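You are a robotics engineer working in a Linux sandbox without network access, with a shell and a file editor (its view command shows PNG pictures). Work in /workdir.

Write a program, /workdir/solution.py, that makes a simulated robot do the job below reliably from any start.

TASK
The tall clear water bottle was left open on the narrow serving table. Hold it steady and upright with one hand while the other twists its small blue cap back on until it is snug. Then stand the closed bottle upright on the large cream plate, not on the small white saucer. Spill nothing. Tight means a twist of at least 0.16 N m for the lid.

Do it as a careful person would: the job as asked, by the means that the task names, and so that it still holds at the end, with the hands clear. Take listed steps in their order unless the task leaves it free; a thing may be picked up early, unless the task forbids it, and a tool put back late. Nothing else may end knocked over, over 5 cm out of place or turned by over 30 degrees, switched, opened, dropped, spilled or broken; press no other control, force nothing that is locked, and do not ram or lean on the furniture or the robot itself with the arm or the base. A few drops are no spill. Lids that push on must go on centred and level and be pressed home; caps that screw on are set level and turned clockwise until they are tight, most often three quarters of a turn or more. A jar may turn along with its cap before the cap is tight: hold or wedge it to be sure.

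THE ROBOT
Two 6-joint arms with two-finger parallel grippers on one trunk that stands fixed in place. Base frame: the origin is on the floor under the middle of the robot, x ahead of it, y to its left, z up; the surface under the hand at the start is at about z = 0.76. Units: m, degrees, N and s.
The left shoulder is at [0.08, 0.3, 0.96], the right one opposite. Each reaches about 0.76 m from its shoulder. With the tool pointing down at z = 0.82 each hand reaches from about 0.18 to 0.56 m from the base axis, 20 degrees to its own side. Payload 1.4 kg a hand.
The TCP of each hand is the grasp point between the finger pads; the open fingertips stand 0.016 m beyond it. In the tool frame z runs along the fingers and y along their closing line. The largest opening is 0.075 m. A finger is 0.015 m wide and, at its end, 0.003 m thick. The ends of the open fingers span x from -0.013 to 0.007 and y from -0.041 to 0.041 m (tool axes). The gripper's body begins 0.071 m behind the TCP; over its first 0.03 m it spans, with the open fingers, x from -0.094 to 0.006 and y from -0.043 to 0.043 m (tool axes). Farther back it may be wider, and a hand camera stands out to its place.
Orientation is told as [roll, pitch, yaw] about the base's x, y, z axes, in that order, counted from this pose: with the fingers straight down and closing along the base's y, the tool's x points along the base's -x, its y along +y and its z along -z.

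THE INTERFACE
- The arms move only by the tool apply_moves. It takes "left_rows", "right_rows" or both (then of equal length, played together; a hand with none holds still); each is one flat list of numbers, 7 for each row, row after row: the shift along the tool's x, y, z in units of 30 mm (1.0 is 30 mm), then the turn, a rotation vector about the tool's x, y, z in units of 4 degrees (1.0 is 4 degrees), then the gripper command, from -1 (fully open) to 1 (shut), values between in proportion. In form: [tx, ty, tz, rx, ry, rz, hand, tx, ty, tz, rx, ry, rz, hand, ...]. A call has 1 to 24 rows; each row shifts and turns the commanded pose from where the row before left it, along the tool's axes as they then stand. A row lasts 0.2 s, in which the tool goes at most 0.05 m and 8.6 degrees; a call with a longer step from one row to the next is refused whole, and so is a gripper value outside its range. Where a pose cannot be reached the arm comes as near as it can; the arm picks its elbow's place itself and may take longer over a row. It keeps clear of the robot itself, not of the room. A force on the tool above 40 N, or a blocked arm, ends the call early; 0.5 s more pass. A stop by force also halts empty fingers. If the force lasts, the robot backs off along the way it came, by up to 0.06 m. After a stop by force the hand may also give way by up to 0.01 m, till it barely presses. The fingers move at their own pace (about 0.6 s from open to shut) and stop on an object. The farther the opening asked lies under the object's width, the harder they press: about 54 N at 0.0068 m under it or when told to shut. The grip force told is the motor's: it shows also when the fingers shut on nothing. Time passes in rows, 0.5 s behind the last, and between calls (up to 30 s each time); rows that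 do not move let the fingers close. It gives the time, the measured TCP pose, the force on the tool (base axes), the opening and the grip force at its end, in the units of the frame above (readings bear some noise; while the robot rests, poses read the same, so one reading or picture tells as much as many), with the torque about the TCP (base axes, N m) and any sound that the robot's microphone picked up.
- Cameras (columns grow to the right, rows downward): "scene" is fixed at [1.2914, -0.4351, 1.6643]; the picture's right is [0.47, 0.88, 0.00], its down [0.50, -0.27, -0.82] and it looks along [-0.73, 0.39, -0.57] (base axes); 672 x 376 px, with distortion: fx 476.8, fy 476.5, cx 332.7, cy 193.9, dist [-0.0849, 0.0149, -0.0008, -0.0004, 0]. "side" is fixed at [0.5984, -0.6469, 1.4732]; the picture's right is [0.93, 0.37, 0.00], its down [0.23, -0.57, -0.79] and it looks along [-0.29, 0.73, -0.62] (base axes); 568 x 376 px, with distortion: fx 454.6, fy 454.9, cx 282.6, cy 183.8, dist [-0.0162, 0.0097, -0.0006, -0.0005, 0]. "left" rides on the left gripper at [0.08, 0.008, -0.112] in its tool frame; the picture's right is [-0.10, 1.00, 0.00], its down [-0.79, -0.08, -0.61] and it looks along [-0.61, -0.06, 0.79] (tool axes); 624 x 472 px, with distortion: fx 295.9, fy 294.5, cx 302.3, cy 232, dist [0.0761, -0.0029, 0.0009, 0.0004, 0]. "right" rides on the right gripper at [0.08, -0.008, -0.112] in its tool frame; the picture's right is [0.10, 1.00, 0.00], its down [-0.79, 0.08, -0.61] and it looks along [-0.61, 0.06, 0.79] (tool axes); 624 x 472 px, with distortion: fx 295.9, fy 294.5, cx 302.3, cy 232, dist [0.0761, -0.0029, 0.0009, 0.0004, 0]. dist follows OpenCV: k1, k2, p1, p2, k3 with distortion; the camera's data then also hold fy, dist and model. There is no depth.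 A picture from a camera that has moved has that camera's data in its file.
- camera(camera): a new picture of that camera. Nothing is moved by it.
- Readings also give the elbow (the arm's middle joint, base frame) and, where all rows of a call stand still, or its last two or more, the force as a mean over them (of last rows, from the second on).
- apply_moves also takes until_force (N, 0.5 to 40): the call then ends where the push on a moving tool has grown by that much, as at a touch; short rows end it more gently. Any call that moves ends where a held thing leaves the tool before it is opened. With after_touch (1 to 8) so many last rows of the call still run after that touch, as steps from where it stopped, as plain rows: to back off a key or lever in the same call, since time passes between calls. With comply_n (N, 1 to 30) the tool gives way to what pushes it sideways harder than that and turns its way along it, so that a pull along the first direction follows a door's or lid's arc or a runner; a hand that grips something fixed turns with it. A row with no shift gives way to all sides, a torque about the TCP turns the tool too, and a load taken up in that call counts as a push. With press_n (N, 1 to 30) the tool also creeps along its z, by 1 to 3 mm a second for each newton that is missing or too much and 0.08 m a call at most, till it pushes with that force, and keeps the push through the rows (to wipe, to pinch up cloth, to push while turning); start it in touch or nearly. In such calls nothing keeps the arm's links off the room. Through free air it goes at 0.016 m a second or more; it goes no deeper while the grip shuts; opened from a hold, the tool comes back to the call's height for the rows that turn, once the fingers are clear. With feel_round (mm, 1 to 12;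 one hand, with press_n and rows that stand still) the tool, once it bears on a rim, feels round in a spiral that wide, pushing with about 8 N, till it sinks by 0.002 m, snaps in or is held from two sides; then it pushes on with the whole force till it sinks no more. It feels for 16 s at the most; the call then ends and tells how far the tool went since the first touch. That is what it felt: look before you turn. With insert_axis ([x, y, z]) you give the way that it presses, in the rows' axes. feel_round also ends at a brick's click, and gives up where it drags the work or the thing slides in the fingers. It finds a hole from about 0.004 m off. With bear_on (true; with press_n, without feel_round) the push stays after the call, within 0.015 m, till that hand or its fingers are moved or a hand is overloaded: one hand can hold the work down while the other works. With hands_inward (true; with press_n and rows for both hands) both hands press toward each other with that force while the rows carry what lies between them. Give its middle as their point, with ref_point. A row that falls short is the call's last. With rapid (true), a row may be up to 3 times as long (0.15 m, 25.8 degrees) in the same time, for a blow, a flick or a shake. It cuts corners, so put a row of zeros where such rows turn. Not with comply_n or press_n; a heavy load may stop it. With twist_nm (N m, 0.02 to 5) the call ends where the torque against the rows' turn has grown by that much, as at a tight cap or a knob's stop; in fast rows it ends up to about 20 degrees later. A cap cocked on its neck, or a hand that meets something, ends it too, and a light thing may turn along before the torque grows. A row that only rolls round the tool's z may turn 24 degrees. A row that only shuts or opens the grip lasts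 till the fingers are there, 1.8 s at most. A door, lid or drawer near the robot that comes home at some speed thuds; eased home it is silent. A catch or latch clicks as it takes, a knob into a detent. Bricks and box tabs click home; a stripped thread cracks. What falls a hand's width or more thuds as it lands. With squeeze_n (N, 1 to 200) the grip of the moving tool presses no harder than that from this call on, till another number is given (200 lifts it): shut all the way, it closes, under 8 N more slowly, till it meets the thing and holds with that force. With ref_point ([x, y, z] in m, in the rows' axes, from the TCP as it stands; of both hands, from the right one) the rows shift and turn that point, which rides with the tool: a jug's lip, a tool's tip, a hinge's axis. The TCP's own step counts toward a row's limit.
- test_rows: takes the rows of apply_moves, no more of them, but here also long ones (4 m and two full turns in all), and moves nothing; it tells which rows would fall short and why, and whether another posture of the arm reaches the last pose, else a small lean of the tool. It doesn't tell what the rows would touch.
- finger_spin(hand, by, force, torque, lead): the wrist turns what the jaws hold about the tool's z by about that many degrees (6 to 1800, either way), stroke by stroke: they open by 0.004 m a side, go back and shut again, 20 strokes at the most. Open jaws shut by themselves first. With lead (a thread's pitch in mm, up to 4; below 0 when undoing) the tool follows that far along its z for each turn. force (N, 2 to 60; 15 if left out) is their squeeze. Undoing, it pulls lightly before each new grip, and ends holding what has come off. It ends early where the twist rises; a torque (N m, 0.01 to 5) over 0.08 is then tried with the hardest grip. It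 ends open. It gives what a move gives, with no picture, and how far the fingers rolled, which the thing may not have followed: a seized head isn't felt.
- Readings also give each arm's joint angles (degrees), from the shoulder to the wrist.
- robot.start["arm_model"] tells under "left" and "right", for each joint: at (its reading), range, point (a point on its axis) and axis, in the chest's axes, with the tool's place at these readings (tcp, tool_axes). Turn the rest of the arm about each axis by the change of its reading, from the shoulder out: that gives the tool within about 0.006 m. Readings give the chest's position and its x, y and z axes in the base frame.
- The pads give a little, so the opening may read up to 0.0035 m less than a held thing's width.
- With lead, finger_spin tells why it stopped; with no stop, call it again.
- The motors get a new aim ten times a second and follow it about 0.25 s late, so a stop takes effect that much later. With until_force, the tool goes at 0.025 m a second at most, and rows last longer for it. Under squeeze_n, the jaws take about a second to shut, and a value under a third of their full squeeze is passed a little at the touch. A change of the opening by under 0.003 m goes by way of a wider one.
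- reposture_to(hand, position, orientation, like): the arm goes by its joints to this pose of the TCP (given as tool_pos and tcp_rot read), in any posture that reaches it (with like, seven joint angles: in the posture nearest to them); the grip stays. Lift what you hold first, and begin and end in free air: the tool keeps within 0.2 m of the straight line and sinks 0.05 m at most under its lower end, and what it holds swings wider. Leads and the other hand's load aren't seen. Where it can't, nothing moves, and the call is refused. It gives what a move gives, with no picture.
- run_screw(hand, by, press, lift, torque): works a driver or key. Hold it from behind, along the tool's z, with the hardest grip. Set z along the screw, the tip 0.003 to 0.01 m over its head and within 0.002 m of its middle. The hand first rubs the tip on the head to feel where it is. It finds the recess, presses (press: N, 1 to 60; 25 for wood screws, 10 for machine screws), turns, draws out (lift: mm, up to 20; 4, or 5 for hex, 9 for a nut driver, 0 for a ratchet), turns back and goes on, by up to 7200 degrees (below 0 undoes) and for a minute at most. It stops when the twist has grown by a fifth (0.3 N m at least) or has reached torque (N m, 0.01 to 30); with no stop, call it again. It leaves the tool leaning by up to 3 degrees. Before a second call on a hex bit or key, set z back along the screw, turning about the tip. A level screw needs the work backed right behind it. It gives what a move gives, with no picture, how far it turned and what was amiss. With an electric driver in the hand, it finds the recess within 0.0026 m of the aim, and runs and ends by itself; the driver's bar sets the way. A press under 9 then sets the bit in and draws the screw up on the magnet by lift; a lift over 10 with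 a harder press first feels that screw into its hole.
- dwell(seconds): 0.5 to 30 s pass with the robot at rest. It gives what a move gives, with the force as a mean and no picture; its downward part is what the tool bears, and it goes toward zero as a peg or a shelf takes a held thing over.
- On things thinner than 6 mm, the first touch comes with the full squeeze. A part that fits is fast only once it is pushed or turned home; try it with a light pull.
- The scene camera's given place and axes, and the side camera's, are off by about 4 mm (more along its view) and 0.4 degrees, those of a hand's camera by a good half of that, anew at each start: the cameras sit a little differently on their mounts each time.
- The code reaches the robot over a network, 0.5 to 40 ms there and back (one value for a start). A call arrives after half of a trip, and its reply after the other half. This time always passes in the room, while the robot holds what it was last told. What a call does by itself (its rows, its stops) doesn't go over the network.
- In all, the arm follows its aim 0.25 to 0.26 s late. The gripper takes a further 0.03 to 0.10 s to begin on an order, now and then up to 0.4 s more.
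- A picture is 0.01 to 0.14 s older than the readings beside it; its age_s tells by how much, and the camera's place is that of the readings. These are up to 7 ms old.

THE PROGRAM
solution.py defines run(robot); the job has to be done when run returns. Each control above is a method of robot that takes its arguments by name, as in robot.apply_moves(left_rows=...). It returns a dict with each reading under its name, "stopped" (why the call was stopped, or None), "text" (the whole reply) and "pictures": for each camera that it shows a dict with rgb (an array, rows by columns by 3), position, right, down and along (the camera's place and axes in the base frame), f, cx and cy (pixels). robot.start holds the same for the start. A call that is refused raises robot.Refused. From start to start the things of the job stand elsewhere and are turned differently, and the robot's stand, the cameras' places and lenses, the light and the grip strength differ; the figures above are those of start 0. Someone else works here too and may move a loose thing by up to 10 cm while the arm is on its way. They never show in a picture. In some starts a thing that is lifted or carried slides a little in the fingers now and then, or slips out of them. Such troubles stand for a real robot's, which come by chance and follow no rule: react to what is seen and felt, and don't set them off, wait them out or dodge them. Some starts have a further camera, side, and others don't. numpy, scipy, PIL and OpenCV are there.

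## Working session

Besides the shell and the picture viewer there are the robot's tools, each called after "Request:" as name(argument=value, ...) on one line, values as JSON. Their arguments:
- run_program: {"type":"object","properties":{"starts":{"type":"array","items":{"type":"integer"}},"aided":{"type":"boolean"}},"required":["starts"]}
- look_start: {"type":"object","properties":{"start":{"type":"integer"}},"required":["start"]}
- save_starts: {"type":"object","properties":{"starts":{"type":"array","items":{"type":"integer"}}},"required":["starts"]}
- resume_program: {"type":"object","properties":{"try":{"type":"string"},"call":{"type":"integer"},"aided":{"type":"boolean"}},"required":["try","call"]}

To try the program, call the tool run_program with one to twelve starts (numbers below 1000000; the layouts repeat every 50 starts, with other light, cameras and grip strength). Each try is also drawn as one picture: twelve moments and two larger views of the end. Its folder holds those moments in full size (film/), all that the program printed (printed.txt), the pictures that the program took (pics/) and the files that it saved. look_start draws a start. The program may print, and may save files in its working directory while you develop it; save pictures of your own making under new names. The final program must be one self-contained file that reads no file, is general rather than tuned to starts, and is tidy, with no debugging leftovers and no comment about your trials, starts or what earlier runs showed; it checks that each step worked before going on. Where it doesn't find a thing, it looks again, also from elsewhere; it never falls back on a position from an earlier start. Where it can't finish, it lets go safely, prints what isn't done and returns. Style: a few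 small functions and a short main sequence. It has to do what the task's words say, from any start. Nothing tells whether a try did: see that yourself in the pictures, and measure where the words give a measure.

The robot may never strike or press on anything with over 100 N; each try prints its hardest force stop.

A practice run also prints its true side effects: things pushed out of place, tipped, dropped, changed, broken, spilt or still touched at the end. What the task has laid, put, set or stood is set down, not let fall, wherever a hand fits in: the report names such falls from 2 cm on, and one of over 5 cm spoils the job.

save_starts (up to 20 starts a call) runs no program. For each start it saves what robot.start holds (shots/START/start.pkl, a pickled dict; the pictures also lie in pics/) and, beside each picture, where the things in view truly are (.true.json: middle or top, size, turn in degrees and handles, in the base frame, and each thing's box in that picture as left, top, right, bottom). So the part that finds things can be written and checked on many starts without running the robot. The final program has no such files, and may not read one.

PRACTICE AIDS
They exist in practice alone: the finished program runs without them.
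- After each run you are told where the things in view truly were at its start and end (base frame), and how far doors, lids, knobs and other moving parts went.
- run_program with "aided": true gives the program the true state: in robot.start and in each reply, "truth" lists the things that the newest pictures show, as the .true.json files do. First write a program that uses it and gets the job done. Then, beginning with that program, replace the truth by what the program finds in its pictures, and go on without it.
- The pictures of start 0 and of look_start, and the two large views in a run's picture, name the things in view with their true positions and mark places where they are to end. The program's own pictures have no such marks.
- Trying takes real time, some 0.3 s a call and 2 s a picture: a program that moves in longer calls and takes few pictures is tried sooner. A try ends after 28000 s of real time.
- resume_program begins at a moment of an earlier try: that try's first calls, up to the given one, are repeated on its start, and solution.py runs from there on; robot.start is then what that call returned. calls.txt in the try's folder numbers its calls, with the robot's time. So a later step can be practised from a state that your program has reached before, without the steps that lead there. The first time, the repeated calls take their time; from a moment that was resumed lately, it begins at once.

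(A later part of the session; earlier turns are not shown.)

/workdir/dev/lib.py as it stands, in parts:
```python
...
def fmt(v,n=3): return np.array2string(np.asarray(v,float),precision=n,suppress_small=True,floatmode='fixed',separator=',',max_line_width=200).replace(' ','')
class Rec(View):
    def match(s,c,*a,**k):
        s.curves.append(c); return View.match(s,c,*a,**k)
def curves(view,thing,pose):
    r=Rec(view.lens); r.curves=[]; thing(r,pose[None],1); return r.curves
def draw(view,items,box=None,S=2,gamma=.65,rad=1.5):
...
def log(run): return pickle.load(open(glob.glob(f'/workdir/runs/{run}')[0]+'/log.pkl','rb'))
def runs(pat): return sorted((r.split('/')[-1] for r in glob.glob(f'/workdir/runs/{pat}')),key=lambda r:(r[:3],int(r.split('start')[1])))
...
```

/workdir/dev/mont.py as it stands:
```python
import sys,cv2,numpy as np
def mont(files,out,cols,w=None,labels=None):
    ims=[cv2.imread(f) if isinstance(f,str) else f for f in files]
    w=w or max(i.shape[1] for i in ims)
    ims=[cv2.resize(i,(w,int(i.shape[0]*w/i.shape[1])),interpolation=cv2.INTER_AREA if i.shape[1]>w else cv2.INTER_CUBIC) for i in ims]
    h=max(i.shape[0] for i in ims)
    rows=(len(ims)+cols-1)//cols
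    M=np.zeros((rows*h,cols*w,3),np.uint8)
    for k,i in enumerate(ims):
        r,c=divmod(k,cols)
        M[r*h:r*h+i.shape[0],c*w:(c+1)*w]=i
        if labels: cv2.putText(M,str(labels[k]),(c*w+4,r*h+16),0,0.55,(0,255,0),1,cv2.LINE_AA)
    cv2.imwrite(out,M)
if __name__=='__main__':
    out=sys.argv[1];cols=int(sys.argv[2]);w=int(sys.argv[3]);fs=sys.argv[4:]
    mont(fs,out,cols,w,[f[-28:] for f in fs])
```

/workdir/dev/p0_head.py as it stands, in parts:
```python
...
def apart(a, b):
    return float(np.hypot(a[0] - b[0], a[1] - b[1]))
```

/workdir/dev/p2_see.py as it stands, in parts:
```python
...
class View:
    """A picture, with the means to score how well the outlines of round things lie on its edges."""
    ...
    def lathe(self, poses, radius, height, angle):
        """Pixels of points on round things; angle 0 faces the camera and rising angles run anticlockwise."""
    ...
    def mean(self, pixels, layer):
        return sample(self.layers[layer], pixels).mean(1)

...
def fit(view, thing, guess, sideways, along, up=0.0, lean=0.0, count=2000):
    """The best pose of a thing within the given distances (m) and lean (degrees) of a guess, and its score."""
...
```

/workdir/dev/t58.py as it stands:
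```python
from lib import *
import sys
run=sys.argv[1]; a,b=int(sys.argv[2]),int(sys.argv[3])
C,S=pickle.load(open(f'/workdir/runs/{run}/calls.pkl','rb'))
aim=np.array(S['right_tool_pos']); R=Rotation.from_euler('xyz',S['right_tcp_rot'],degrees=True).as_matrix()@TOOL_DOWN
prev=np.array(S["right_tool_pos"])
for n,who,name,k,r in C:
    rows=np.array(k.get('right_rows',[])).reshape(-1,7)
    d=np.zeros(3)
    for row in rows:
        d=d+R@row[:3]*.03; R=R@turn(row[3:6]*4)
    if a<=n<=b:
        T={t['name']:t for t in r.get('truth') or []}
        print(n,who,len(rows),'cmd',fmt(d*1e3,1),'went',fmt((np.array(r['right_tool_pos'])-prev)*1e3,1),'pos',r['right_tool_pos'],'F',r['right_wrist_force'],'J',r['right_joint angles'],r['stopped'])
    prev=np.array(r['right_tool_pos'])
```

Request:
run_program(starts=[424,463,199,96,478,1101,403,437,441,268,272,259], aided=true)

```text
start 424: the program ran to its end; ended at 443 s after 360 calls; force stops 0; side effects: none; picture: runs/065_start424/film.png
truly, at the start (base frame, m): water bottle middle [0.575, 0.04, 0.866], turned 93.0 degrees; side plate middle [0.364, 0.363, 0.77], turned 55.0 degrees; cloth napkin middle [0.724, 0.369, 0.768]; lid middle [0.669, -0.061, 0.766], turned -45.0 degrees; paper tissue middle [0.498, 0.655, 0.763]
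truly, at the end (base frame, m): water bottle middle [0.357, 0.352, 0.873], turned 164.0 degrees; side plate middle [0.364, 0.363, 0.77], turned 55.0 degrees; lid middle [0.357, 0.352, 0.976], turned 148.0 degrees
[19 p5] FAKE [-22,-64,0] [73,8,0] [-42,-41,0]
[23 p7] hover left [30,69,0] B[575,40,866]t0 C[669,-61,766]t0y-45
[47 p13] cap elsewhere [2,-3]
Trouble: the right hand did not get to its place
Trouble: the cap was not gripped
[101 p26] TEXT park ['stopped in row 1 (right hand): the held thing left the tool;']
Trouble: stopped in row 1 (right hand): the held thing left the tool; the commanded pose is now the measured one
[115 p31] cap elsewhere [64,57]
[122 p32] cap elsewhere [10,1]
[173 p41] SEATED after 1 want [0.8,0.0] B[512,79,867]t0 C[512,78,973]t0y-22
[321 p70] stroke True 22.29 [-0.12,0.24,0.37,0.32,0.42] 30.4 B[513,79,867]t2 C[515,77,971]t2y72
The cap is tight after 266 degrees, with 0.42 N m at the wrist.
[353 p83] end 0.9 [4.200,-2.200] [-7,-11] B[357,352,873]t0 C[357,352,976]t0y148
[357 p84] check False [-7,-5] [-5,-1] [-5,-7]
[360 p85] time 443.2
Done: the closed bottle stands on the plate.

start 463: the program ran to its end; ended at 383 s after 316 calls; force stops 0; side effects: none; picture: runs/065_start463/film.png
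truly, at the start (base frame, m): water bottle middle [0.29, 0.161, 0.866], turned 62.0 degrees; side plate middle [0.041, 0.595, 0.77], turned -178.0 degrees; lid middle [0.52, 0.088, 0.766], turned -45.0 degrees; cloth napkin middle [0.724, 0.369, 0.768]; paper tissue middle [0.498, 0.655, 0.763]
truly, at the end (base frame, m): water bottle middle [0.052, 0.578, 0.873], turned -118.0 degrees; side plate middle [0.041, 0.595, 0.77], turned -178.0 degrees; lid middle [0.052, 0.578, 0.976], turned -93.0 degrees
[19 p5] FAKE [11,95,0] [19,85,0] [50,-66,0]
Trouble: no free place is within reach
[61 p20] watch 0.48 9.2 0.0 true 1.1
[63 p21] watch 0.47 8.8 9.2 true 2.4
[144 p37] SEATED after 3 want [0.2,0.2] B[417,165,867]t1 C[418,166,973]t1y-27
[258 p56] stroke True 23.77 [-0.09,0.24,0.28,0.33,0.35,0.38,0.41,0.44] 30.3 B[415,160,867]t2 C[415,157,971]t2y61
The cap is tight after 277 degrees, with 0.44 N m at the wrist.
[266 p58] watch 0.67 37.1 0.0 true 38.1
[308 p78] end 0.86 [0.300,0.400] [11,-17] B[52,578,873]t0 C[52,578,976]t0y-93
[313 p79] check False [-3,-8] [-1,-2] [13,-12]
[316 p80] time 383.3
Done: the closed bottle stands on the plate.

start 199: the program ran to its end; ended at 436 s after 358 calls; force stops 0; side effects: none; picture: runs/065_start199/film.png
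truly, at the start (base frame, m): water bottle middle [0.524, -0.267, 0.866], turned -38.0 degrees; side plate middle [0.569, 0.377, 0.77], turned -44.0 degrees; lid middle [0.63, -0.229, 0.766], turned -90.0 degrees
truly, at the end (base frame, m): water bottle middle [0.57, 0.357, 0.873], turned -4.0 degrees; side plate middle [0.569, 0.377, 0.77], turned -44.0 degrees; lid middle [0.57, 0.357, 0.976], turned 39.0 degrees
[19 p5] FAKE [37,-27,0] [-2,68,0] [-6,94,0]
[23 p7] hover right [-37,29,0] B[524,-267,866]t0 C[630,-229,766]t0y-90
[48 p14] SLID 59 54.8 B[526,-249,869]t8 C[630,-229,766]t0y-90
Trouble: the bottle slipped in the hand
[90 p25] TEXT bear ['stopped in row 7 (right hand): the arm was blocked; the comm']
[93 p26] TEXT bear ['stopped in row 6 (right hand): the held thing left the tool;']
[94 p26] SLID 85 32.4 B[542,-184,869]t8 C[630,-229,766]t0y-90
Trouble: the bottle slipped in the hand
[145 p39] TEXT bear ['stopped in row 6 (left hand): the arm was blocked; the comma']
[197 p51] SEATED after 3 want [0.5,0.5] B[546,-106,867]t0 C[547,-106,973]t0y-76
[309 p72] stroke True 39.84 [-0.22,0.27,0.37,0.44] 30.8 B[549,-104,867]t1 C[548,-102,970]t1y21
The cap is tight after 261 degrees, with 0.44 N m at the wrist.
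[316 p73] TEXT bear ['stopped in row 8 (left hand): the arm was blocked; the comma']
[321 p75] TEXT bear ['stopped in row 6 (left hand): the arm was blocked; the comma']
[339 p84] watch 0.73 9.6 -1.3 true 2.9
[350 p88] end 0.85 [-3.500,-0.700] [1,-20] B[570,357,873]t0 C[570,357,976]t0y39
[353 p88] RESYNC left [7,-4,16]
[355 p89] check False [-6,-2] [-1,0] [6,-17]
[358 p90] time 435.8
Done: the closed bottle stands on the plate.

start 96: the program ran to its end; ended at 306 s after 243 calls; force stops 0; side effects: none; picture: runs/065_start96/film.png
truly, at the start (base frame, m): water bottle middle [0.467, 0.014, 0.866], turned -110.0 degrees; side plate middle [0.124, 0.58, 0.77], turned -2.0 degrees; lid middle [0.617, 0.062, 0.766], turned -45.0 degrees; cloth napkin middle [0.759, 0.405, 0.768]; paper tissue middle [0.533, 0.69, 0.763]
truly, at the end (base frame, m): water bottle middle [0.135, 0.578, 0.873], turned 46.0 degrees; side plate middle [0.124, 0.58, 0.77], turned -2.0 degrees; lid middle [0.135, 0.578, 0.976], turned -116.0 degrees
[19 p5] FAKE [-50,61,0] [-33,44,0] [-6,67,0]
[23 p7] hover left [47,-68,0] B[467,14,866]t0 C[617,62,766]t0y-45
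[44 p13] watch 0.58 38.5 0.0 true 40.6
[125 p33] SEATED after 2 want [0.2,0.0] B[388,137,867]t0 C[388,137,973]t0y-26
[190 p44] stroke True 25.26 [-0.18,0.26,0.31,0.40,0.36,0.30,0.30,0.56] 30.1 B[388,137,867]t1 C[387,139,971]t2y63
The cap is tight after 267 degrees, with 0.56 N m at the wrist.
[202 p48] watch 0.43 -5.7 0.0 true 1.2
[210 p52] watch 0.46 -3.8 0.0 true 2.1
[231 p62] TEXT let_go ['left hand out of reach, approached as fa']
[234 p63] end 0.81 [-0.600,0.900] [11,-2] B[135,578,873]t0 C[135,578,976]t0y-116
[238 p63] RESYNC left [-2,4,17]
[240 p64] check False [10,-4] [1,-1] [2,1]
[243 p65] time 306.5
Done: the closed bottle stands on the plate.

start 478: the program ran to its end; ended at 403 s after 305 calls; force stops 0; side effects: none; picture: runs/065_start478/film.png
truly, at the start (base frame, m): water bottle middle [0.543, -0.504, 0.866], turned 117.0 degrees; side plate middle [0.457, 0.17, 0.77], turned -24.0 degrees; lid middle [0.48, -0.587, 0.766], turned -90.0 degrees
truly, at the end (base frame, m): water bottle middle [0.451, 0.162, 0.873], turned -171.0 degrees; side plate middle [0.457, 0.17, 0.77], turned -24.0 degrees; lid middle [0.451, 0.162, 0.976], turned 108.0 degrees
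[29 p10] FAKE [-68,59,0] [2,-44,0] [-29,60,0]
[33 p12] hover right None B[543,-504,866]t0 C[480,-587,766]t0y-90
Trouble: the bottle was not gripped
[77 p25] watch 0.47 7.6 0.0 true 1.7
[79 p26] watch 0.49 5.3 0.0 true 1.4
[81 p27] watch 0.47 6.0 0.0 true 0.5
[83 p28] watch 0.47 4.8 0.0 true 0.9
[85 p29] watch 0.47 6.0 0.0 true -0.3
[87 p30] watch 0.46 5.6 0.0 true 0.8
[89 p31] watch 0.45 5.7 0.0 true 0.1
[91 p32] watch 0.49 10.1 0.0 true 0.2
[93 p33] watch 0.44 6.1 10.1 true 0.7
[95 p34] watch 0.46 9.6 10.1 true 0.5
[106 p36] hover left None B[472,-184,866]t0 C[480,-587,766]t0y-90
[193 p55] SEATED after 6 want [-1.0,0.5] B[428,-176,867]t0 C[429,-176,973]t0y-32
[265 p67] stroke True 6.88 [-0.12,0.13,0.36,0.35,0.55] 31.0 B[424,-181,868]t4 C[421,-187,971]t4y55
The cap is tight after 283 degrees, with 0.55 N m at the wrist.
[289 p77] watch 0.49 3.1 -0.1 true 2.7
[294 p79] TEXT let_go ['left hand out of reach, approached as fa']
[297 p80] end 0.87 [2.300,-1.000] [-6,-8] B[451,162,873]t0 C[451,162,976]t0y108
[300 p80] RESYNC left [-7,2,-10]
[302 p81] check False [-3,-3] [-6,-0] [-9,-6]
[305 p82] time 403.0
Done: the closed bottle stands on the plate.

start 1101: the program ran to its end; ended at 284 s after 221 calls; force stops 0; side effects: none; picture: runs/065_start1101/film.png
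truly, at the start (base frame, m): water bottle middle [0.442, -0.275, 0.866], turned 6.0 degrees; side plate middle [0.414, 0.141, 0.77], turned 5.0 degrees; lid middle [0.438, -0.34, 0.766], turned -90.0 degrees
truly, at the end (base frame, m): water bottle middle [0.417, 0.143, 0.873], turned 80.0 degrees; side plate middle [0.414, 0.141, 0.77], turned 5.0 degrees; lid middle [0.417, 0.143, 0.976], turned 83.0 degrees
[19 p5] FAKE [36,-62,0] [-93,-15,0] [15,-38,0]
[23 p7] hover right [-30,64,0] B[442,-275,866]t0 C[438,-340,766]t0y-90
[59 p17] hover left None B[411,-197,866]t0 C[438,-340,766]t0y-90
[75 p21] cap elsewhere [-12,2]
[124 p30] SEATED after 1 want [0.8,0.0] B[411,-198,867]t0 C[410,-197,973]t1y-66
[179 p40] stroke True 18.1 [-0.11,0.20,0.36,0.35,0.38,0.48] 30.1 B[408,-201,867]t2 C[405,-200,971]t2y22
The cap is tight after 274 degrees, with 0.48 N m at the wrist.
[201 p49] watch 0.48 13.2 0.0 true -5.2
[203 p50] watch 0.49 13.5 13.2 true -4.6
[214 p54] end 0.9 [-0.500,0.500] [3,2] B[417,143,873]t0 C[417,143,976]t0y83
[218 p55] check False [1,-1] [-0,-8] [1,-5]
[221 p56] time 283.9
Done: the closed bottle stands on the plate.

start 403: the program ran to its end; ended at 351 s after 278 calls; force stops 0; side effects: none; picture: runs/065_start403/film.png
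truly, at the start (base frame, m): water bottle middle [0.526, -0.334, 0.866], turned -32.0 degrees; side plate middle [0.442, 0.163, 0.77], turned 81.0 degrees; lid middle [0.48, -0.46, 0.766], turned -90.0 degrees
truly, at the end (base frame, m): water bottle middle [0.455, 0.164, 0.873], turned 29.0 degrees; side plate middle [0.442, 0.163, 0.77], turned 81.0 degrees; lid middle [0.455, 0.164, 0.976], turned 77.0 degrees
[19 p5] FAKE [-18,-72,0] [44,71,0] [-68,50,0]
[23 p7] hover right None B[526,-334,866]t0 C[480,-460,766]t0y-90
[45 p12] watch 0.7 34.0 0.0 true 36.3
[68 p20] hover left [38,73,0] B[485,-133,866]t0 C[480,-460,766]t0y-90
[90 p25] SLID 69 43.8 B[480,-124,868]t5 C[480,-460,766]t0y-90
Trouble: the bottle slipped in the hand
[130 p35] cap elsewhere [-19,16]
[172 p44] SEATED after 1 want [0.8,0.0] B[456,-203,867]t0 C[457,-204,974]t5y-65
[236 p55] stroke True 40.32 [-0.09,0.15,0.30,0.36,0.35,0.36,0.35,0.39,0.57] 31.8 B[454,-208,868]t4 C[453,-215,971]t4y18
The cap is tight after 282 degrees, with 0.57 N m at the wrist.
[245 p57] TEXT bear ['stopped in row 6 (left hand): the arm was blocked; the comma']
[270 p68] end 0.84 [-3.500,2.000] [13,1] B[455,164,873]t0 C[455,164,976]t0y77
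[273 p68] RESYNC left [5,-2,16]
[275 p69] check False [-7,-0] [-12,-8] [8,-6]
[278 p70] time 350.8
Done: the closed bottle stands on the plate.

start 437: the program ran to its end; ended at 280 s after 205 calls; force stops 0; side effects: none; picture: runs/065_start437/film.png
truly, at the start (base frame, m): water bottle middle [0.388, -0.299, 0.866], turned 78.0 degrees; side plate middle [0.502, 0.114, 0.77], turned 162.0 degrees; lid middle [0.53, -0.497, 0.766], turned -90.0 degrees; cloth napkin middle [0.873, -0.251, 0.768]
truly, at the end (base frame, m): water bottle middle [0.508, 0.116, 0.873], turned 110.0 degrees; side plate middle [0.502, 0.114, 0.77], turned 162.0 degrees; lid middle [0.508, 0.116, 0.976], turned 75.0 degrees
[19 p5] FAKE [29,39,0] [82,-5,0] [-11,-41,0]
[24 p7] hover left None B[388,-299,866]t0 C[530,-497,766]t0y-90
[38 p10] TEXT bear ['stopped in row 8 (left hand): the arm was blocked; the comma']
[39 p10] TEXT bear ['stopped in row 10 (left hand): the arm was blocked; the comm']
[40 p10] TEXT bear ['stopped in row 10 (left hand): the arm was blocked; the comm']
[49 p13] cap elsewhere [5,-7]
[109 p25] SEATED after 4 want [-0.8,0.2] B[410,-175,867]t1 C[411,-174,973]t1y-46
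[164 p34] stroke True 2.1 [0.03,0.28,0.47] 30.7 B[414,-173,868]t4 C[418,-168,971]t4y43
The cap is tight after 277 degrees, with 0.47 N m at the wrist.
[182 p41] watch 0.7 7.6 -4.0 true -3.1
[197 p47] end 0.9 [-4.700,2.100] [6,2] B[508,116,873]t0 C[508,116,976]t0y75
[200 p47] RESYNC left [-3,-4,17]
[202 p48] check False [-8,5] [-2,-5] [12,-8]
[205 p49] time 280.4
Done: the closed bottle stands on the plate.

start 441: the program ran to its end; ended at 317 s after 236 calls; force stops 0; side effects: none; picture: runs/065_start441/film.png
truly, at the start (base frame, m): water bottle middle [0.421, -0.32, 0.866], turned 132.0 degrees; side plate middle [0.465, 0.063, 0.77], turned -4.0 degrees; lid middle [0.48, -0.435, 0.766], turned -90.0 degrees
truly, at the end (base frame, m): water bottle middle [0.462, 0.067, 0.873], turned -169.0 degrees; side plate middle [0.465, 0.063, 0.77], turned -4.0 degrees; lid middle [0.462, 0.067, 0.976], turned 59.0 degrees
[19 p5] FAKE [24,47,0] [-87,16,0] [-28,-68,0]
[24 p7] hover left [-24,-47,0] B[421,-320,866]t0 C[480,-435,766]t0y-90
Trouble: the bottle is out of reach
[147 p37] SEATED after 2 want [-0.2,0.0] B[405,-221,867]t0 C[404,-220,973]t1y-60
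[197 p45] stroke True 4.2 [-0.06,0.22,0.33,0.53] 30.5 B[408,-219,868]t4 C[411,-212,971]t4y32
The cap is tight after 275 degrees, with 0.53 N m at the wrist.
[228 p57] end 0.76 [-4.100,-1.100] [-3,4] B[462,67,873]t0 C[462,67,976]t0y59
[231 p57] RESYNC left [0,-5,12]
[233 p58] check False [-5,2] [5,3] [7,5]
[236 p59] time 316.8
Done: the closed bottle stands on the plate.

start 268: the program ran to its end; ended at 316 s after 244 calls; force stops 0; side effects: none; picture: runs/065_start268/film.png
truly, at the start (base frame, m): water bottle middle [0.532, -0.336, 0.866], turned 174.0 degrees; side plate middle [0.576, 0.184, 0.77], turned 154.0 degrees; lid middle [0.48, -0.483, 0.766], turned -90.0 degrees
truly, at the end (base frame, m): water bottle middle [0.568, 0.183, 0.873], turned -145.0 degrees; side plate middle [0.576, 0.184, 0.77], turned 154.0 degrees; lid middle [0.568, 0.183, 0.976], turned 62.0 degrees
[19 p5] FAKE [73,-30,0] [56,-34,0] [14,47,0]
[23 p7] hover right [-72,29,0] B[532,-336,866]t0 C[480,-483,766]t0y-90
[83 p24] cap elsewhere [-0,-8]
[131 p34] SEATED after 2 want [-0.2,-0.2] B[505,-154,866]t0 C[504,-154,974]t6y-42
[205 p46] stroke True 46.25 [-0.14,0.23,0.33,0.35,0.38,0.38,0.41,0.54] 30.7 B[505,-155,867]t0 C[505,-154,970]t1y38
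The cap is tight after 280 degrees, with 0.54 N m at the wrist.
[237 p59] end 0.86 [-0.500,-1.300] [-8,-1] B[568,183,873]t0 C[568,183,976]t0y62
[241 p60] check False [-6,1] [-5,5] [-6,4]
[244 p61] time 315.8
Done: the closed bottle stands on the plate.

start 272: the program ran to its end; ended at 290 s after 251 calls; force stops 0; side effects: none; picture: runs/065_start272/film.png
truly, at the start (base frame, m): water bottle middle [0.51, 0.033, 0.866], turned -123.0 degrees; side plate middle [0.495, 0.46, 0.77], turned -11.0 degrees; lid middle [0.48, -0.155, 0.766], turned -90.0 degrees; cloth napkin middle [0.823, -0.201, 0.768]
truly, at the end (base frame, m): water bottle middle [0.502, 0.465, 0.873], turned -72.0 degrees; side plate middle [0.495, 0.46, 0.77], turned -11.0 degrees; lid middle [0.502, 0.465, 0.976], turned 67.0 degrees
[19 p5] FAKE [67,38,0] [-52,5,0] [4,42,0]
[23 p7] hover left [-68,-46,0] B[510,33,866]t0 C[480,-155,766]t0y-90
[26 p9] hover left None B[510,33,866]t0 C[480,-155,766]t0y-90
[102 p24] SEATED after 3 want [0.2,0.0] B[510,33,867]t0 C[510,34,973]t0y-74
[208 p43] stroke True 14.97 [-0.20,0.14,0.40,0.41,0.40,0.45] 30.5 B[511,32,867]t0 C[510,32,970]t1y15
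The cap is tight after 270 degrees, with 0.45 N m at the wrist.
[244 p58] end 0.85 [-1.100,1.400] [7,5] B[502,465,873]t0 C[502,465,976]t0y67
[248 p59] check False [6,5] [-1,-6] [0,-6]
[251 p60] time 290.2
Done: the closed bottle stands on the plate.

start 259: the program ran to its end; ended at 289 s after 226 calls; force stops 0; side effects: none; picture: runs/065_start259/film.png
truly, at the start (base frame, m): water bottle middle [0.435, -0.035, 0.866], turned -164.0 degrees; side plate middle [0.533, 0.281, 0.77], turned 113.0 degrees; lid middle [0.53, -0.243, 0.766], turned -90.0 degrees
truly, at the end (base frame, m): water bottle middle [0.551, 0.264, 0.873], turned -141.0 degrees; side plate middle [0.533, 0.281, 0.77], turned 113.0 degrees; lid middle [0.551, 0.264, 0.976], turned 51.0 degrees
[19 p5] FAKE [-57,-55,0] [10,64,0] [65,-28,0]
[23 p7] hover left None B[435,-35,866]t0 C[530,-243,766]t0y-90
[27 p8] TEXT let_go ['left hand out of reach, approached as fa']
Trouble: the bottle was not gripped
[49 p16] hover left None B[435,-35,866]t0 C[530,-243,766]t0y-90
[115 p28] SEATED after 1 want [0.8,0.0] B[436,-34,867]t0 C[437,-33,973]t0y-62
[186 p40] stroke True 30.71 [-0.13,0.22,0.32,0.35,0.36,0.35,0.34,0.51] 30.6 B[437,-35,867]t0 C[437,-35,970]t0y27
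The cap is tight after 273 degrees, with 0.51 N m at the wrist.
[202 p46] watch 0.46 11.2 0.0 true 3.8
[204 p47] watch 0.46 7.6 11.2 true 3.7
[206 p48] watch 0.47 10.2 11.2 true 3.3
[208 p49] watch 0.49 6.7 11.2 true 4.6
[210 p50] watch 0.48 7.0 11.2 true 3.4
[212 p51] watch 0.46 7.9 11.2 true 3.2
[219 p53] end 0.88 [-4.200,-0.000] [18,-17] B[551,264,873]t0 C[551,264,976]t0y51
[223 p54] check False [1,-9] [-7,5] [10,-3]
[226 p55] time 289.2
Done: the closed bottle stands on the plate.
```

```bash
cd /workdir/dev; sed -n 1,60p ../runs/065_start424/notes.txt | cut -c1-170; tail -14 ../runs/065_start1101/notes.txt | cut -c1-150; tail -12 ../runs/065_start259/notes.txt | cut -c1-150
```

```text
[19 p5] survey [-10,-4] [-9,-3] [-5,-5]
[19 p5] FAKE [-22,-64,0] [73,8,0] [-42,-41,0]
[23 p7] hover left [30,69,0] B[575,40,866]t0 C[669,-61,766]t0y-45
[26 p9] hover left [-0,1,0] B[575,40,866]t0 C[669,-61,766]t0y-45
[28 p10] first 0.83 [5,4,-7] [-1.300,-2.300] B[575,40,866]t0 C[669,-61,766]t0y-45
[33 p11] close 0.86 [2,2,-7] [1.600,-3.100] B[575,40,866]t0 C[669,-61,766]t0y-45
[36 p12] close 0.83 [3,1,-5] [0.900,-3.000] B[575,40,866]t0 C[669,-61,766]t0y-45
[42 p12] before B[575,40,866]t0 C[669,-61,766]t0y-45
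[43 p12] grip 63.4 [580,39,844] B[574,39,867]t1 C[669,-61,766]t0y-45
[47 p13] cap 0.86 [-62,-8,-17] [2.300,4.100] 42 B[574,39,867]t1 C[669,-61,766]t0y-45
[47 p13] cap elsewhere [2,-3]
[51 p13] carry 0 4.4 [-0,1,-12] lag [14,-8,47] 63.4 B[572,39,877]t2 C[669,-61,766]t0y-45
[52 p14] watch 0.65 -1.1 0.0 true 2.1
[53 p14] carry 0.5 4.7 [-2,-1,-13] lag [17,-6,47] 63.4 B[540,57,877]t2 C[669,-61,766]t0y-45
[54 p15] watch 0.64 -1.3 0.0 true 1.5
[55 p15] carry 1.0 5.02 [-0,-3,-7] lag [16,-5,41] 63.4 B[513,76,884]t1 C[669,-61,766]t0y-45
[56 p16] watch 0.64 -1.2 0.0 true 0.8
[57 p16] set down [-2,-1,4] 1 63.0 B[511,78,867]t1 C[669,-61,766]t0y-45
[61 p17] cap 0.73 [26,12,-36] [-2.500,-4.800] 42 B[511,78,867]t1 C[669,-61,766]t0y-45
[62 p17] cap hover 42
[63 p18] cap 0.65 [38,43,28] [7.800,6.400] 42 B[511,78,867]t1 C[669,-61,766]t0y-45
[67 p18] TROUBLE the right hand did not get to its place B[511,78,867]t1 C[669,-61,766]t0y-45
[82 p23] cap 0.69 [17,1,-26] [4.100,2.100] 42 B[512,78,867]t1 C[669,-61,766]t0y-45
[83 p23] cap hover 42
[84 p24] cap 0.67 [5,2,6] [-0.100,1.000] 42 B[512,78,867]t1 C[669,-61,766]t0y-45
[89 p25] cap 0.71 [-1,1,5] [3.000,-0.500] 42 B[512,78,867]t1 C[669,-61,766]t0y-45
[94 p26] cap 0.66 [0,1,0] [2.100,-1.900] 42 B[512,78,867]t1 C[669,-61,766]t0y-45
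[98 p26] cap low [1,-0,3] B[512,78,867]t1 C[669,-61,766]t0y-45
[99 p26] cap grip 30.9 B[512,78,867]t1 C[670,-64,767]t0y-45
[100 p26] TROUBLE the cap was not gripped B[512,78,867]t1 C[660,-65,766]t0y-41
[101 p26] TEXT park ['stopped in row 1 (right hand): the held thing left the tool;']
[101 p26] TROUBLE stopped in row 1 (right hand): the held thing left the tool; the commanded pose is now the measured one B[512,78,867]t1 C[660,-65,766]t0y-41
[115 p31] cap 0.68 [84,67,11] [2.700,7.800] 42 B[512,78,867]t1 C[660,-65,766]t0y-41
[115 p31] cap elsewhere [64,57]
[122 p32] cap 0.7 [-54,-56,-21] [1.000,4.400] 43 B[512,78,867]t1 C[660,-65,766]t0y-41
[122 p32] cap elsewhere [10,1]
[129 p33] cap 0.75 [4,2,-29] [2.200,0.500] 43 B[512,79,867]t0 C[660,-65,766]t0y-41
[130 p33] cap hover 42
[131 p34] cap 0.68 [-15,-6,14] [2.800,4.500] 43 B[512,79,867]t0 C[660,-65,766]t0y-41
[135 p35] cap 0.67 [3,3,2] [2.500,6.100] 42 B[512,79,867]t0 C[660,-65,766]t0y-41
[139 p36] cap 0.67 [4,2,-2] [1.400,4.600] 42 B[512,79,867]t0 C[660,-65,766]t0y-41
[144 p36] cap low [1,1,3] B[512,79,867]t0 C[660,-65,766]t0y-41
[145 p36] cap grip 30.9 B[512,78,867]t0 C[661,-65,767]t0y-41
[149 p37] neck 0.76 [3.5,-1.1,0.5] [3,1,-8] B[512,78,867]t0 C[514,81,1008]t2y-22
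[150 p38] in hand 0.79 [-1.4,-2.3,2.8] B[512,78,867]t0 C[514,81,1008]t2y-22
[155 p39] in hand 0.79 [-1.2,-2.0,3.1] B[512,78,867]t0 C[515,82,1002]t1y-22
[155 p39] neck_open 0.76 [0.2,-3.4,2.7]
[160 p40] in hand 0.77 [-1.5,-1.9,3.4] B[512,78,867]t0 C[514,79,992]t1y-22
[160 p40] neck_open 0.73 [1.9,2.6,-2.3]
[167 p41] rest 0.66 off [8.6,1.1] true [8.4,0.8] moved [3.5,2.9,-1.4] B[512,79,867]t0 C[518,85,980]t1y-22
[173 p41] SEATED after 1 want [0.8,0.0] B[512,79,867]t0 C[512,78,973]t0y-22
[174 p42] neck_capped 0.73 [0.1,0.1,0.5]
[174 p42] ranges 42 [69.000,34.000] -25.85
[175 p42] stroke False 4.36 [0.13] 30.9 B[512,79,867]t0 C[512,79,973]t0y-26
[180 p43] neck_capped 0.89 [-4.0,1.0,0.6]
[185 p44] neck_capped 0.8 [-0.6,5.7,-0.5]
[190 p45] neck_capped 0.83 [-0.1,-1.6,1.0]
[192 p46] neck_capped 0.84 [0.9,-2.1,0.3]
[194 p46] stroke False 34.06 [0.10] 30.6 B[512,79,867]t0 C[512,78,973]t1y-61
[199 p47] neck_capped 0.88 [0.8,-4.6,1.0]
[199 p48] watch 0.59 2.1 0.0 true -3.7
[200 p48] carry 0.33 4.76 [2,-3,-3] lag [8,-4,29] 61.5 B[434,72,909]t2 C[430,71,1012]t2y69
[201 p49] watch 0.48 13.2 0.0 true -5.2
[202 p49] carry 0 4.67 [2,-2,-2] lag [7,-5,29] 61.5 B[434,72,922]t2 C[430,71,1025]t2y69
[203 p50] watch 0.49 13.5 13.2 true -4.6
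[204 p50] carry 0.5 4.56 [3,-2,-2] lag [6,-4,26] 61.5 B[425,106,923]t3 C[421,105,1026]t3y76
[205 p51] watch 0.52 14.0 13.2 true -4.7
[206 p51] carry 1.0 4.46 [2,-2,-3] lag [6,-4,23] 61.5 B[414,140,924]t3 C[410,137,1027]t3y83
[207 p52] watch 0.51 14.0 13.2 true -7.1
[208 p53] plate [2,-0] [0,-1] B[414,140,924]t3 C[410,137,1027]t3y83
[210 p53] set down [2,0,3] -9 61.5 B[415,142,873]t1 C[413,141,977]t1y83
[214 p54] end 0.9 [-0.500,0.500] [3,2] B[417,143,873]t0 C[417,143,976]t0y83
[218 p55] check False [1,-1] [-0,-8] [1,-5]
[221 p56] time 283.9
[206 p48] watch 0.47 10.2 11.2 true 3.3
[207 p48] carry 0.33 4.43 [5,-3,-3] lag [7,-0,35] 61.6 B[544,187,910]t3 C[546,191,1014]t3y46
[208 p49] watch 0.49 6.7 11.2 true 4.6
[209 p49] carry 0.5 4.35 [5,-3,-5] lag [6,1,37] 61.6 B[550,227,909]t3 C[552,232,1013]t3y49
[210 p50] watch 0.48 7.0 11.2 true 3.4
[211 p50] carry 1.0 4.36 [4,-1,-6] lag [8,1,38] 61.6 B[550,269,908]t4 C[552,275,1011]t4y52
[212 p51] watch 0.46 7.9 11.2 true 3.2
[213 p52] plate [4,-13] [17,-12] B[550,269,908]t4 C[552,275,1011]t4y52
[215 p52] set down [3,-1,4] 0 61.6 B[550,269,874]t3 C[549,275,977]t3y52
[219 p53] end 0.88 [-4.200,-0.000] [18,-17] B[551,264,873]t0 C[551,264,976]t0y51
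[223 p54] check False [1,-9] [-7,5] [10,-3]
[226 p55] time 289.2
```

```bash
cd /workdir/dev; python t58.py 065_start424 94 103 | cut -c1-230; python - <<'E'
import pickle
C,S=pickle.load(open('/workdir/runs/065_start424/calls.pkl','rb'))
for n,who,name,k,r in C:
    if 96<=n<=103 or 143<=n<=147:
        T={t['name']:t for t in r.get('truth') or []}
        print(n,who,r['right_finger_gap'],r['right_finger_force'],r['right_tcp_rot'],T.get('lid',{}).get('centre'),T.get('lid',{}).get('tilt'),r.get('sound'),r['time'])
E
cat > t69.py <<'E'
from lib import *
r=sys.argv[1]; L=log(r); ims=[]
for i in map(int,sys.argv[2:]):
    who,cam,rep=L[i]; v=View(rep['pictures'][cam]); c=np.array(rep['T']['lid']['centre'])-[0,0,.006]
    t=fit(v,cap_lying,np.r_[c,0,0],.03,.03,.035,6,3000)
    f=max((fit(v,cap_lying,np.r_[c+d,0,0],.04,.04,.04,6,4000) for d in ([.06,.06,0],[-.06,.06,0],[.06,-.06,0],[-.06,-.06,0])),key=lambda x:x[1]*(apart(x[0],t[0])>.02))
    print(i,fmt(t[0][:3]-c),t[1],fmt(f[0][:3]-c),f[1])
    ims.append(draw(v,[(curves(v,cap_lying,t[0]),(0,255,0)),(curves(v,cap_lying,f[0]),(0,0,255))],box=(100,40,500,320)))
mont(ims,'/workdir/dev/o.png',3,640)
E
timeout 200 python t69.py 065_start424 17 18 23 26 31 32
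```

```text
95 take_cap 2 cmd [-0.7,2.0,-7.5] went [2.0,2.7,-0.4] pos [0.6764, -0.0605, 0.7748] F [6.4, 1.8, 0.1] J [21.3, 71.0, 0.0, 51.3, 8.7, 90.4, 0.1] None
96 take_cap 1 cmd [-1.8,-0.1,-8.9] went [-2.6,-0.9,-10.3] pos [0.6738, -0.0614, 0.7645] F [-6.8, -2.0, 4.4] J [21.3, 72.1, 0.0, 51.1, 8.7, 90.4, 0.2] None
97 take_cap 1 cmd [0.2,0.7,-0.7] went [0.1,0.3,0.1] pos [0.6739, -0.0611, 0.7646] F [-8.0, -3.2, 2.6] J [21.3, 72.1, 0.0, 50.9, 8.8, 90.4, 0.2] None
98 take_cap 3 cmd [-0.0,-0.0,-6.0] went [1.5,0.5,-0.5] pos [0.6754, -0.0606, 0.7641] F [-11.3, -4.6, 4.6] J [21.4, 72.6, 0.0, 50.1, 9.1, 90.5, 0.2] None
99 take_cap 1 cmd [-0.0,-0.0,0.0] went [3.3,-0.5,-0.3] pos [0.6787, -0.0611, 0.7638] F [-9.1, -4.0, 3.6] J [21.2, 73.0, 0.0, 49.7, 8.4, 90.4, 0.1] None
100 take_cap 7 cmd [1.6,-0.6,55.6] went [-9.2,-1.3,25.0] pos [0.6695, -0.0624, 0.7888] F [-7.1, -2.8, -1.1] J [21.4, 69.2, 0.0, 50.3, 14.0, 90.2, 0.2] None
101 park 3 cmd [-0.0,-0.0,30.0] went [0.8,-1.1,0.9] pos [0.6703, -0.0635, 0.7897] F [-4.3, -0.9, 1.0] J [21.2, 69.0, 0.0, 50.4, 13.7, 90.2, 0.2] stopped in row 1 (right hand): the held thing left the tool; the commanded pose is no
103 park 3 cmd [-0.6,-0.2,30.0] went [-5.2,-1.0,14.8] pos [0.6651, -0.0645, 0.8045] F [-0.6, -0.7, -2.2] J [21.3, 67.4, 0.0, 49.5, 17.8, 90.2, 0.2] None
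96 take_cap 0.0748 0.0 [-0.2, -48.1, 21.1] [0.669, -0.061, 0.766] 0 None 144.0
97 take_cap 0.0748 0.0 [-0.2, -48.1, 21.1] [0.669, -0.061, 0.766] 0 None 144.8
98 take_cap 0.0748 0.1 [-0.3, -48.2, 21.1] [0.669, -0.061, 0.766] 0 None 146.0
99 take_cap 0.0309 15.8 [-0.3, -48.8, 21.0] [0.67, -0.064, 0.767] 0 None 149.7
100 take_cap 0.0192 0.0 [0.0, -46.6, 21.1] [0.66, -0.065, 0.766] 0 None 151.9
101 park 0.0045 0.0 [0.0, -46.8, 20.9] [0.66, -0.065, 0.766] 0 None 152.7
103 park 0.0 24.3 [0.0, -45.4, 21.0] [0.66, -0.065, 0.766] 0 None 153.9
143 take_cap 0.0749 0.1 [0.0, -48.2, 21.4] [0.66, -0.065, 0.766] 0 None 221.5
144 take_cap 0.0749 0.0 [-0.1, -48.5, 21.4] [0.66, -0.065, 0.766] 0 None 222.7
145 take_cap 0.0309 15.9 [-0.3, -49.1, 21.1] [0.661, -0.065, 0.767] 0 None 226.5
146 take_cap 0.0309 16.6 [-0.1, -46.7, 21.2] [0.654, -0.067, 0.791] 2 None 228.6
147 put_cap_on 0.0309 15.8 [0.0, -54.5, 21.4] [0.658, -0.065, 1.005] 6 None 231.8
17 [0.026,0.008,-0.035] 0.7263959050178528 [0.091,0.086,-0.001] 0.6694232821464539
18 [0.007,0.001,-0.017] 0.6587562561035156 [0.111,0.075,-0.015] 0.6925370693206787
23 [0.011,0.000,-0.028] 0.7075912952423096 [0.108,0.080,0.000] 0.693793773651123
26 [0.012,0.003,-0.015] 0.6588248014450073 [0.108,0.072,-0.018] 0.6770423650741577
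31 [0.017,0.003,-0.031] 0.7024626135826111 [0.107,0.083,-0.002] 0.7070195078849792
32 [0.006,0.000,-0.018] 0.7640682458877563 [0.055,0.067,0.035] 0.5516862273216248
```

View /workdir/dev/o.png

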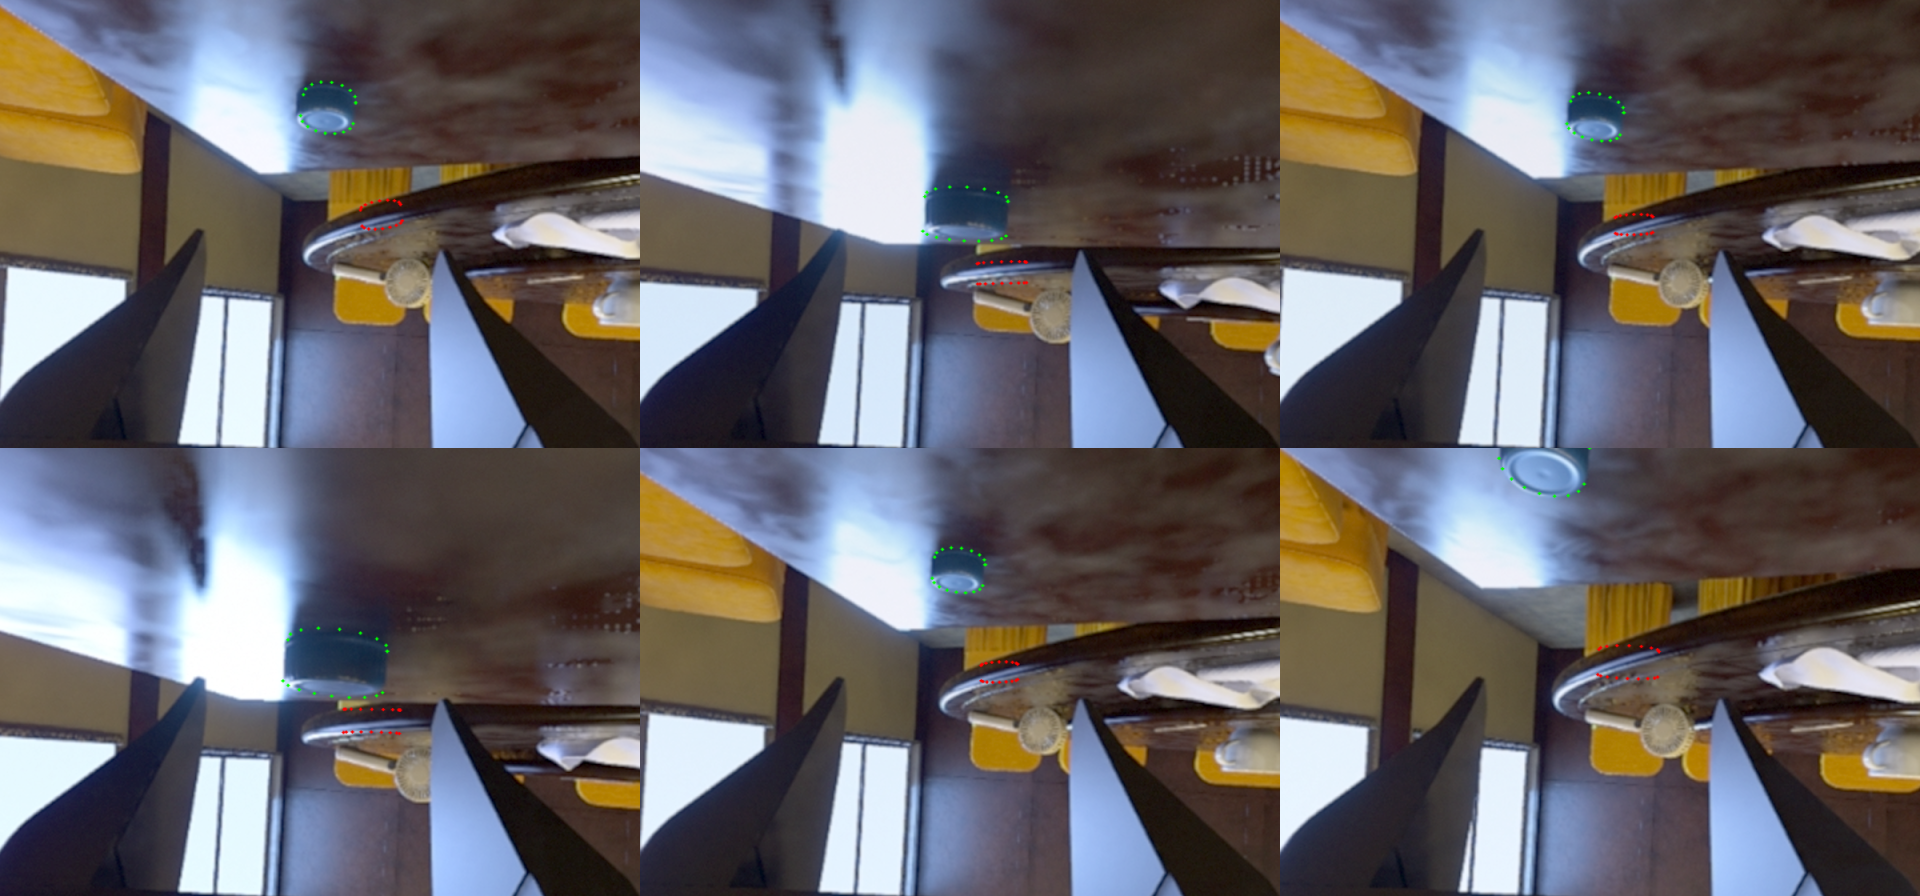

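```bash
cd /workdir/dev; cat > t70.py <<'E'
from lib import *
def mk(n,off):
    def f(view,poses,blur):
        side=np.linspace(0,.013,n+1)
        angle=np.r_[np.linspace(-90,90,9),[90]*(n-1),np.linspace(90,270,9),[270]*n]
        h=np.r_[[0]*9,side[1:-1],[.013]*9,side[-2::-1]]
        outline=view.lathe(poses,.0155,h,angle)
        inside=view.mean(view.lathe(poses,.008,.008,np.arange(0,360,60)),"blue")
        return view.match(outline,"blue",blur,faint=.08)*np.clip(off+inside,0,1)
    return f
V=[mk(1,.7),mk(3,.7),mk(4,.7),mk(3,.55)]
if __name__=='__main__':
  rng=np.random.default_rng(1);out=[]
  R=runs('065*')+runs('064*')+runs('061*')
  for r in R[int(sys.argv[1])::2]:
    L=log(r)
    ii=[i for i,(who,cam,rep) in enumerate(L) if who=='find_cap']
    for i in ([ii[0],ii[1],ii[-1]]):
        who,cam,rep=L[i]
        v=View(rep['pictures'][cam]); c=np.array(rep['T']['lid']['centre'])-[0,0,.006]
        row=[];ts=[]
        for f in V:
            t=fit(v,f,np.r_[c,0,0],.03,.03,.035,6,1500);ts.append(t[0])
            P=np.c_[c+rng.uniform(-1,1,(20000,3))*[.13,.13,.04],np.zeros((20000,2))]
            z=v.lathe(P,0,0,[0])[:,0];z0=v.lathe(t[0][None],0,0,[0])[0,0]
            P=P[abs(z-z0)>300*.022/np.linalg.norm(c-v.origin)];s=f(v,P,3);b=0
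            for k in np.argsort(-s)[:2]:
                p,sc=fit(v,f,P[k],.01,.015,.01,6,300)
                if abs(v.lathe(p[None],0,0,[0])[0,0]-z0)>300*.015/np.linalg.norm(c-v.origin): b=max(b,sc)
            row+=[t[1],b]
        out.append(row); print(r,i,fmt(row,2),fmt((ts[1]-ts[0])[:3]*1e3,1),flush=True)
  pickle.dump(out,open(f't70_{sys.argv[1]}.pkl','wb'))
E
(timeout 550 python t70.py 0 > a.txt &  timeout 550 python t70.py 1 > b.txt; wait); grep -h "424\|324\|478" a.txt b.txt; python - <<'E'
import pickle,numpy as np
o=np.array(pickle.load(open('/workdir/dev/t70_0.pkl','rb'))+pickle.load(open('/workdir/dev/t70_1.pkl','rb')));print(len(o));print(np.percentile(o,[0,3,10,50,90,97,100],axis=0).round(2))
E
```

```text
065_start424 13 [0.85,0.64,0.85,0.56,0.85,0.47,0.85,0.56] [-0.7,0.0,0.3]
065_start424 17 [0.72,0.66,0.72,0.59,0.72,0.54,0.72,0.58] [-14.4,-7.6,7.8]
065_start424 36 [0.65,0.69,0.70,0.57,0.71,0.53,0.70,0.55] [-2.1,-0.9,0.6]
065_start478 42 [0.94,0.37,0.94,0.34,0.94,0.33,0.94,0.28] [1.7,-0.6,-1.8]
065_start478 43 [0.88,0.37,0.88,0.33,0.89,0.31,0.88,0.31] [0.2,-0.8,1.3]
065_start478 45 [0.81,0.45,0.79,0.45,0.79,0.46,0.79,0.35] [0.5,0.0,-0.3]
064_start424 23 [0.71,0.68,0.72,0.59,0.73,0.56,0.72,0.59] [-2.3,-1.2,1.3]
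064_start424 24 [0.70,0.69,0.74,0.58,0.75,0.52,0.74,0.59] [-0.3,-0.1,0.1]
064_start424 62 [0.67,0.67,0.71,0.58,0.73,0.54,0.71,0.56] [-0.3,-0.1,0.1]
064_start478 38 [0.94,0.37,0.94,0.35,0.94,0.35,0.94,0.30] [0.4,0.1,-0.4]
064_start478 39 [0.87,0.37,0.88,0.32,0.87,0.32,0.88,0.32] [-1.3,0.6,1.8]
064_start478 41 [0.79,0.47,0.76,0.46,0.77,0.42,0.76,0.41] [1.4,-1.0,-1.8]
061_start324 16 [0.86,0.50,0.86,0.49,0.86,0.46,0.86,0.46] [-2.5,-0.7,2.2]
061_start324 17 [0.72,0.64,0.74,0.54,0.74,0.51,0.74,0.56] [1.8,2.1,-2.4]
061_start324 19 [0.66,0.68,0.70,0.58,0.71,0.53,0.70,0.58] [-0.8,-0.7,0.5]
061_start424 16 [0.88,0.52,0.88,0.47,0.88,0.44,0.88,0.47] [-0.4,-0.3,0.3]
061_start424 17 [0.73,0.65,0.73,0.52,0.73,0.49,0.73,0.52] [-11.0,-6.1,6.2]
061_start424 19 [0.69,0.68,0.73,0.56,0.74,0.52,0.73,0.55] [-1.7,-1.1,0.6]
061_start478 47 [0.95,0.60,0.95,0.59,0.95,0.57,0.95,0.58] [-0.9,0.5,1.5]
061_start478 48 [0.86,0.37,0.86,0.32,0.85,0.31,0.86,0.32] [0.3,-0.2,-0.4]
061_start478 50 [0.77,0.45,0.77,0.46,0.76,0.46,0.77,0.37] [-0.5,0.2,0.4]
108
[[0.65 0.   0.7  0.   0.71 0.   0.7  0.  ]
 [0.69 0.28 0.72 0.31 0.73 0.27 0.72 0.19]
 [0.79 0.35 0.77 0.33 0.77 0.33 0.76 0.3 ]
 [0.95 0.42 0.95 0.46 0.95 0.47 0.95 0.41]
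 [0.97 0.65 0.97 0.58 0.97 0.53 0.97 0.56]
 [0.97 0.69 0.97 0.61 0.97 0.6  0.97 0.59]
 [0.97 0.79 0.97 0.69 0.97 0.69 0.97 0.7 ]]
```

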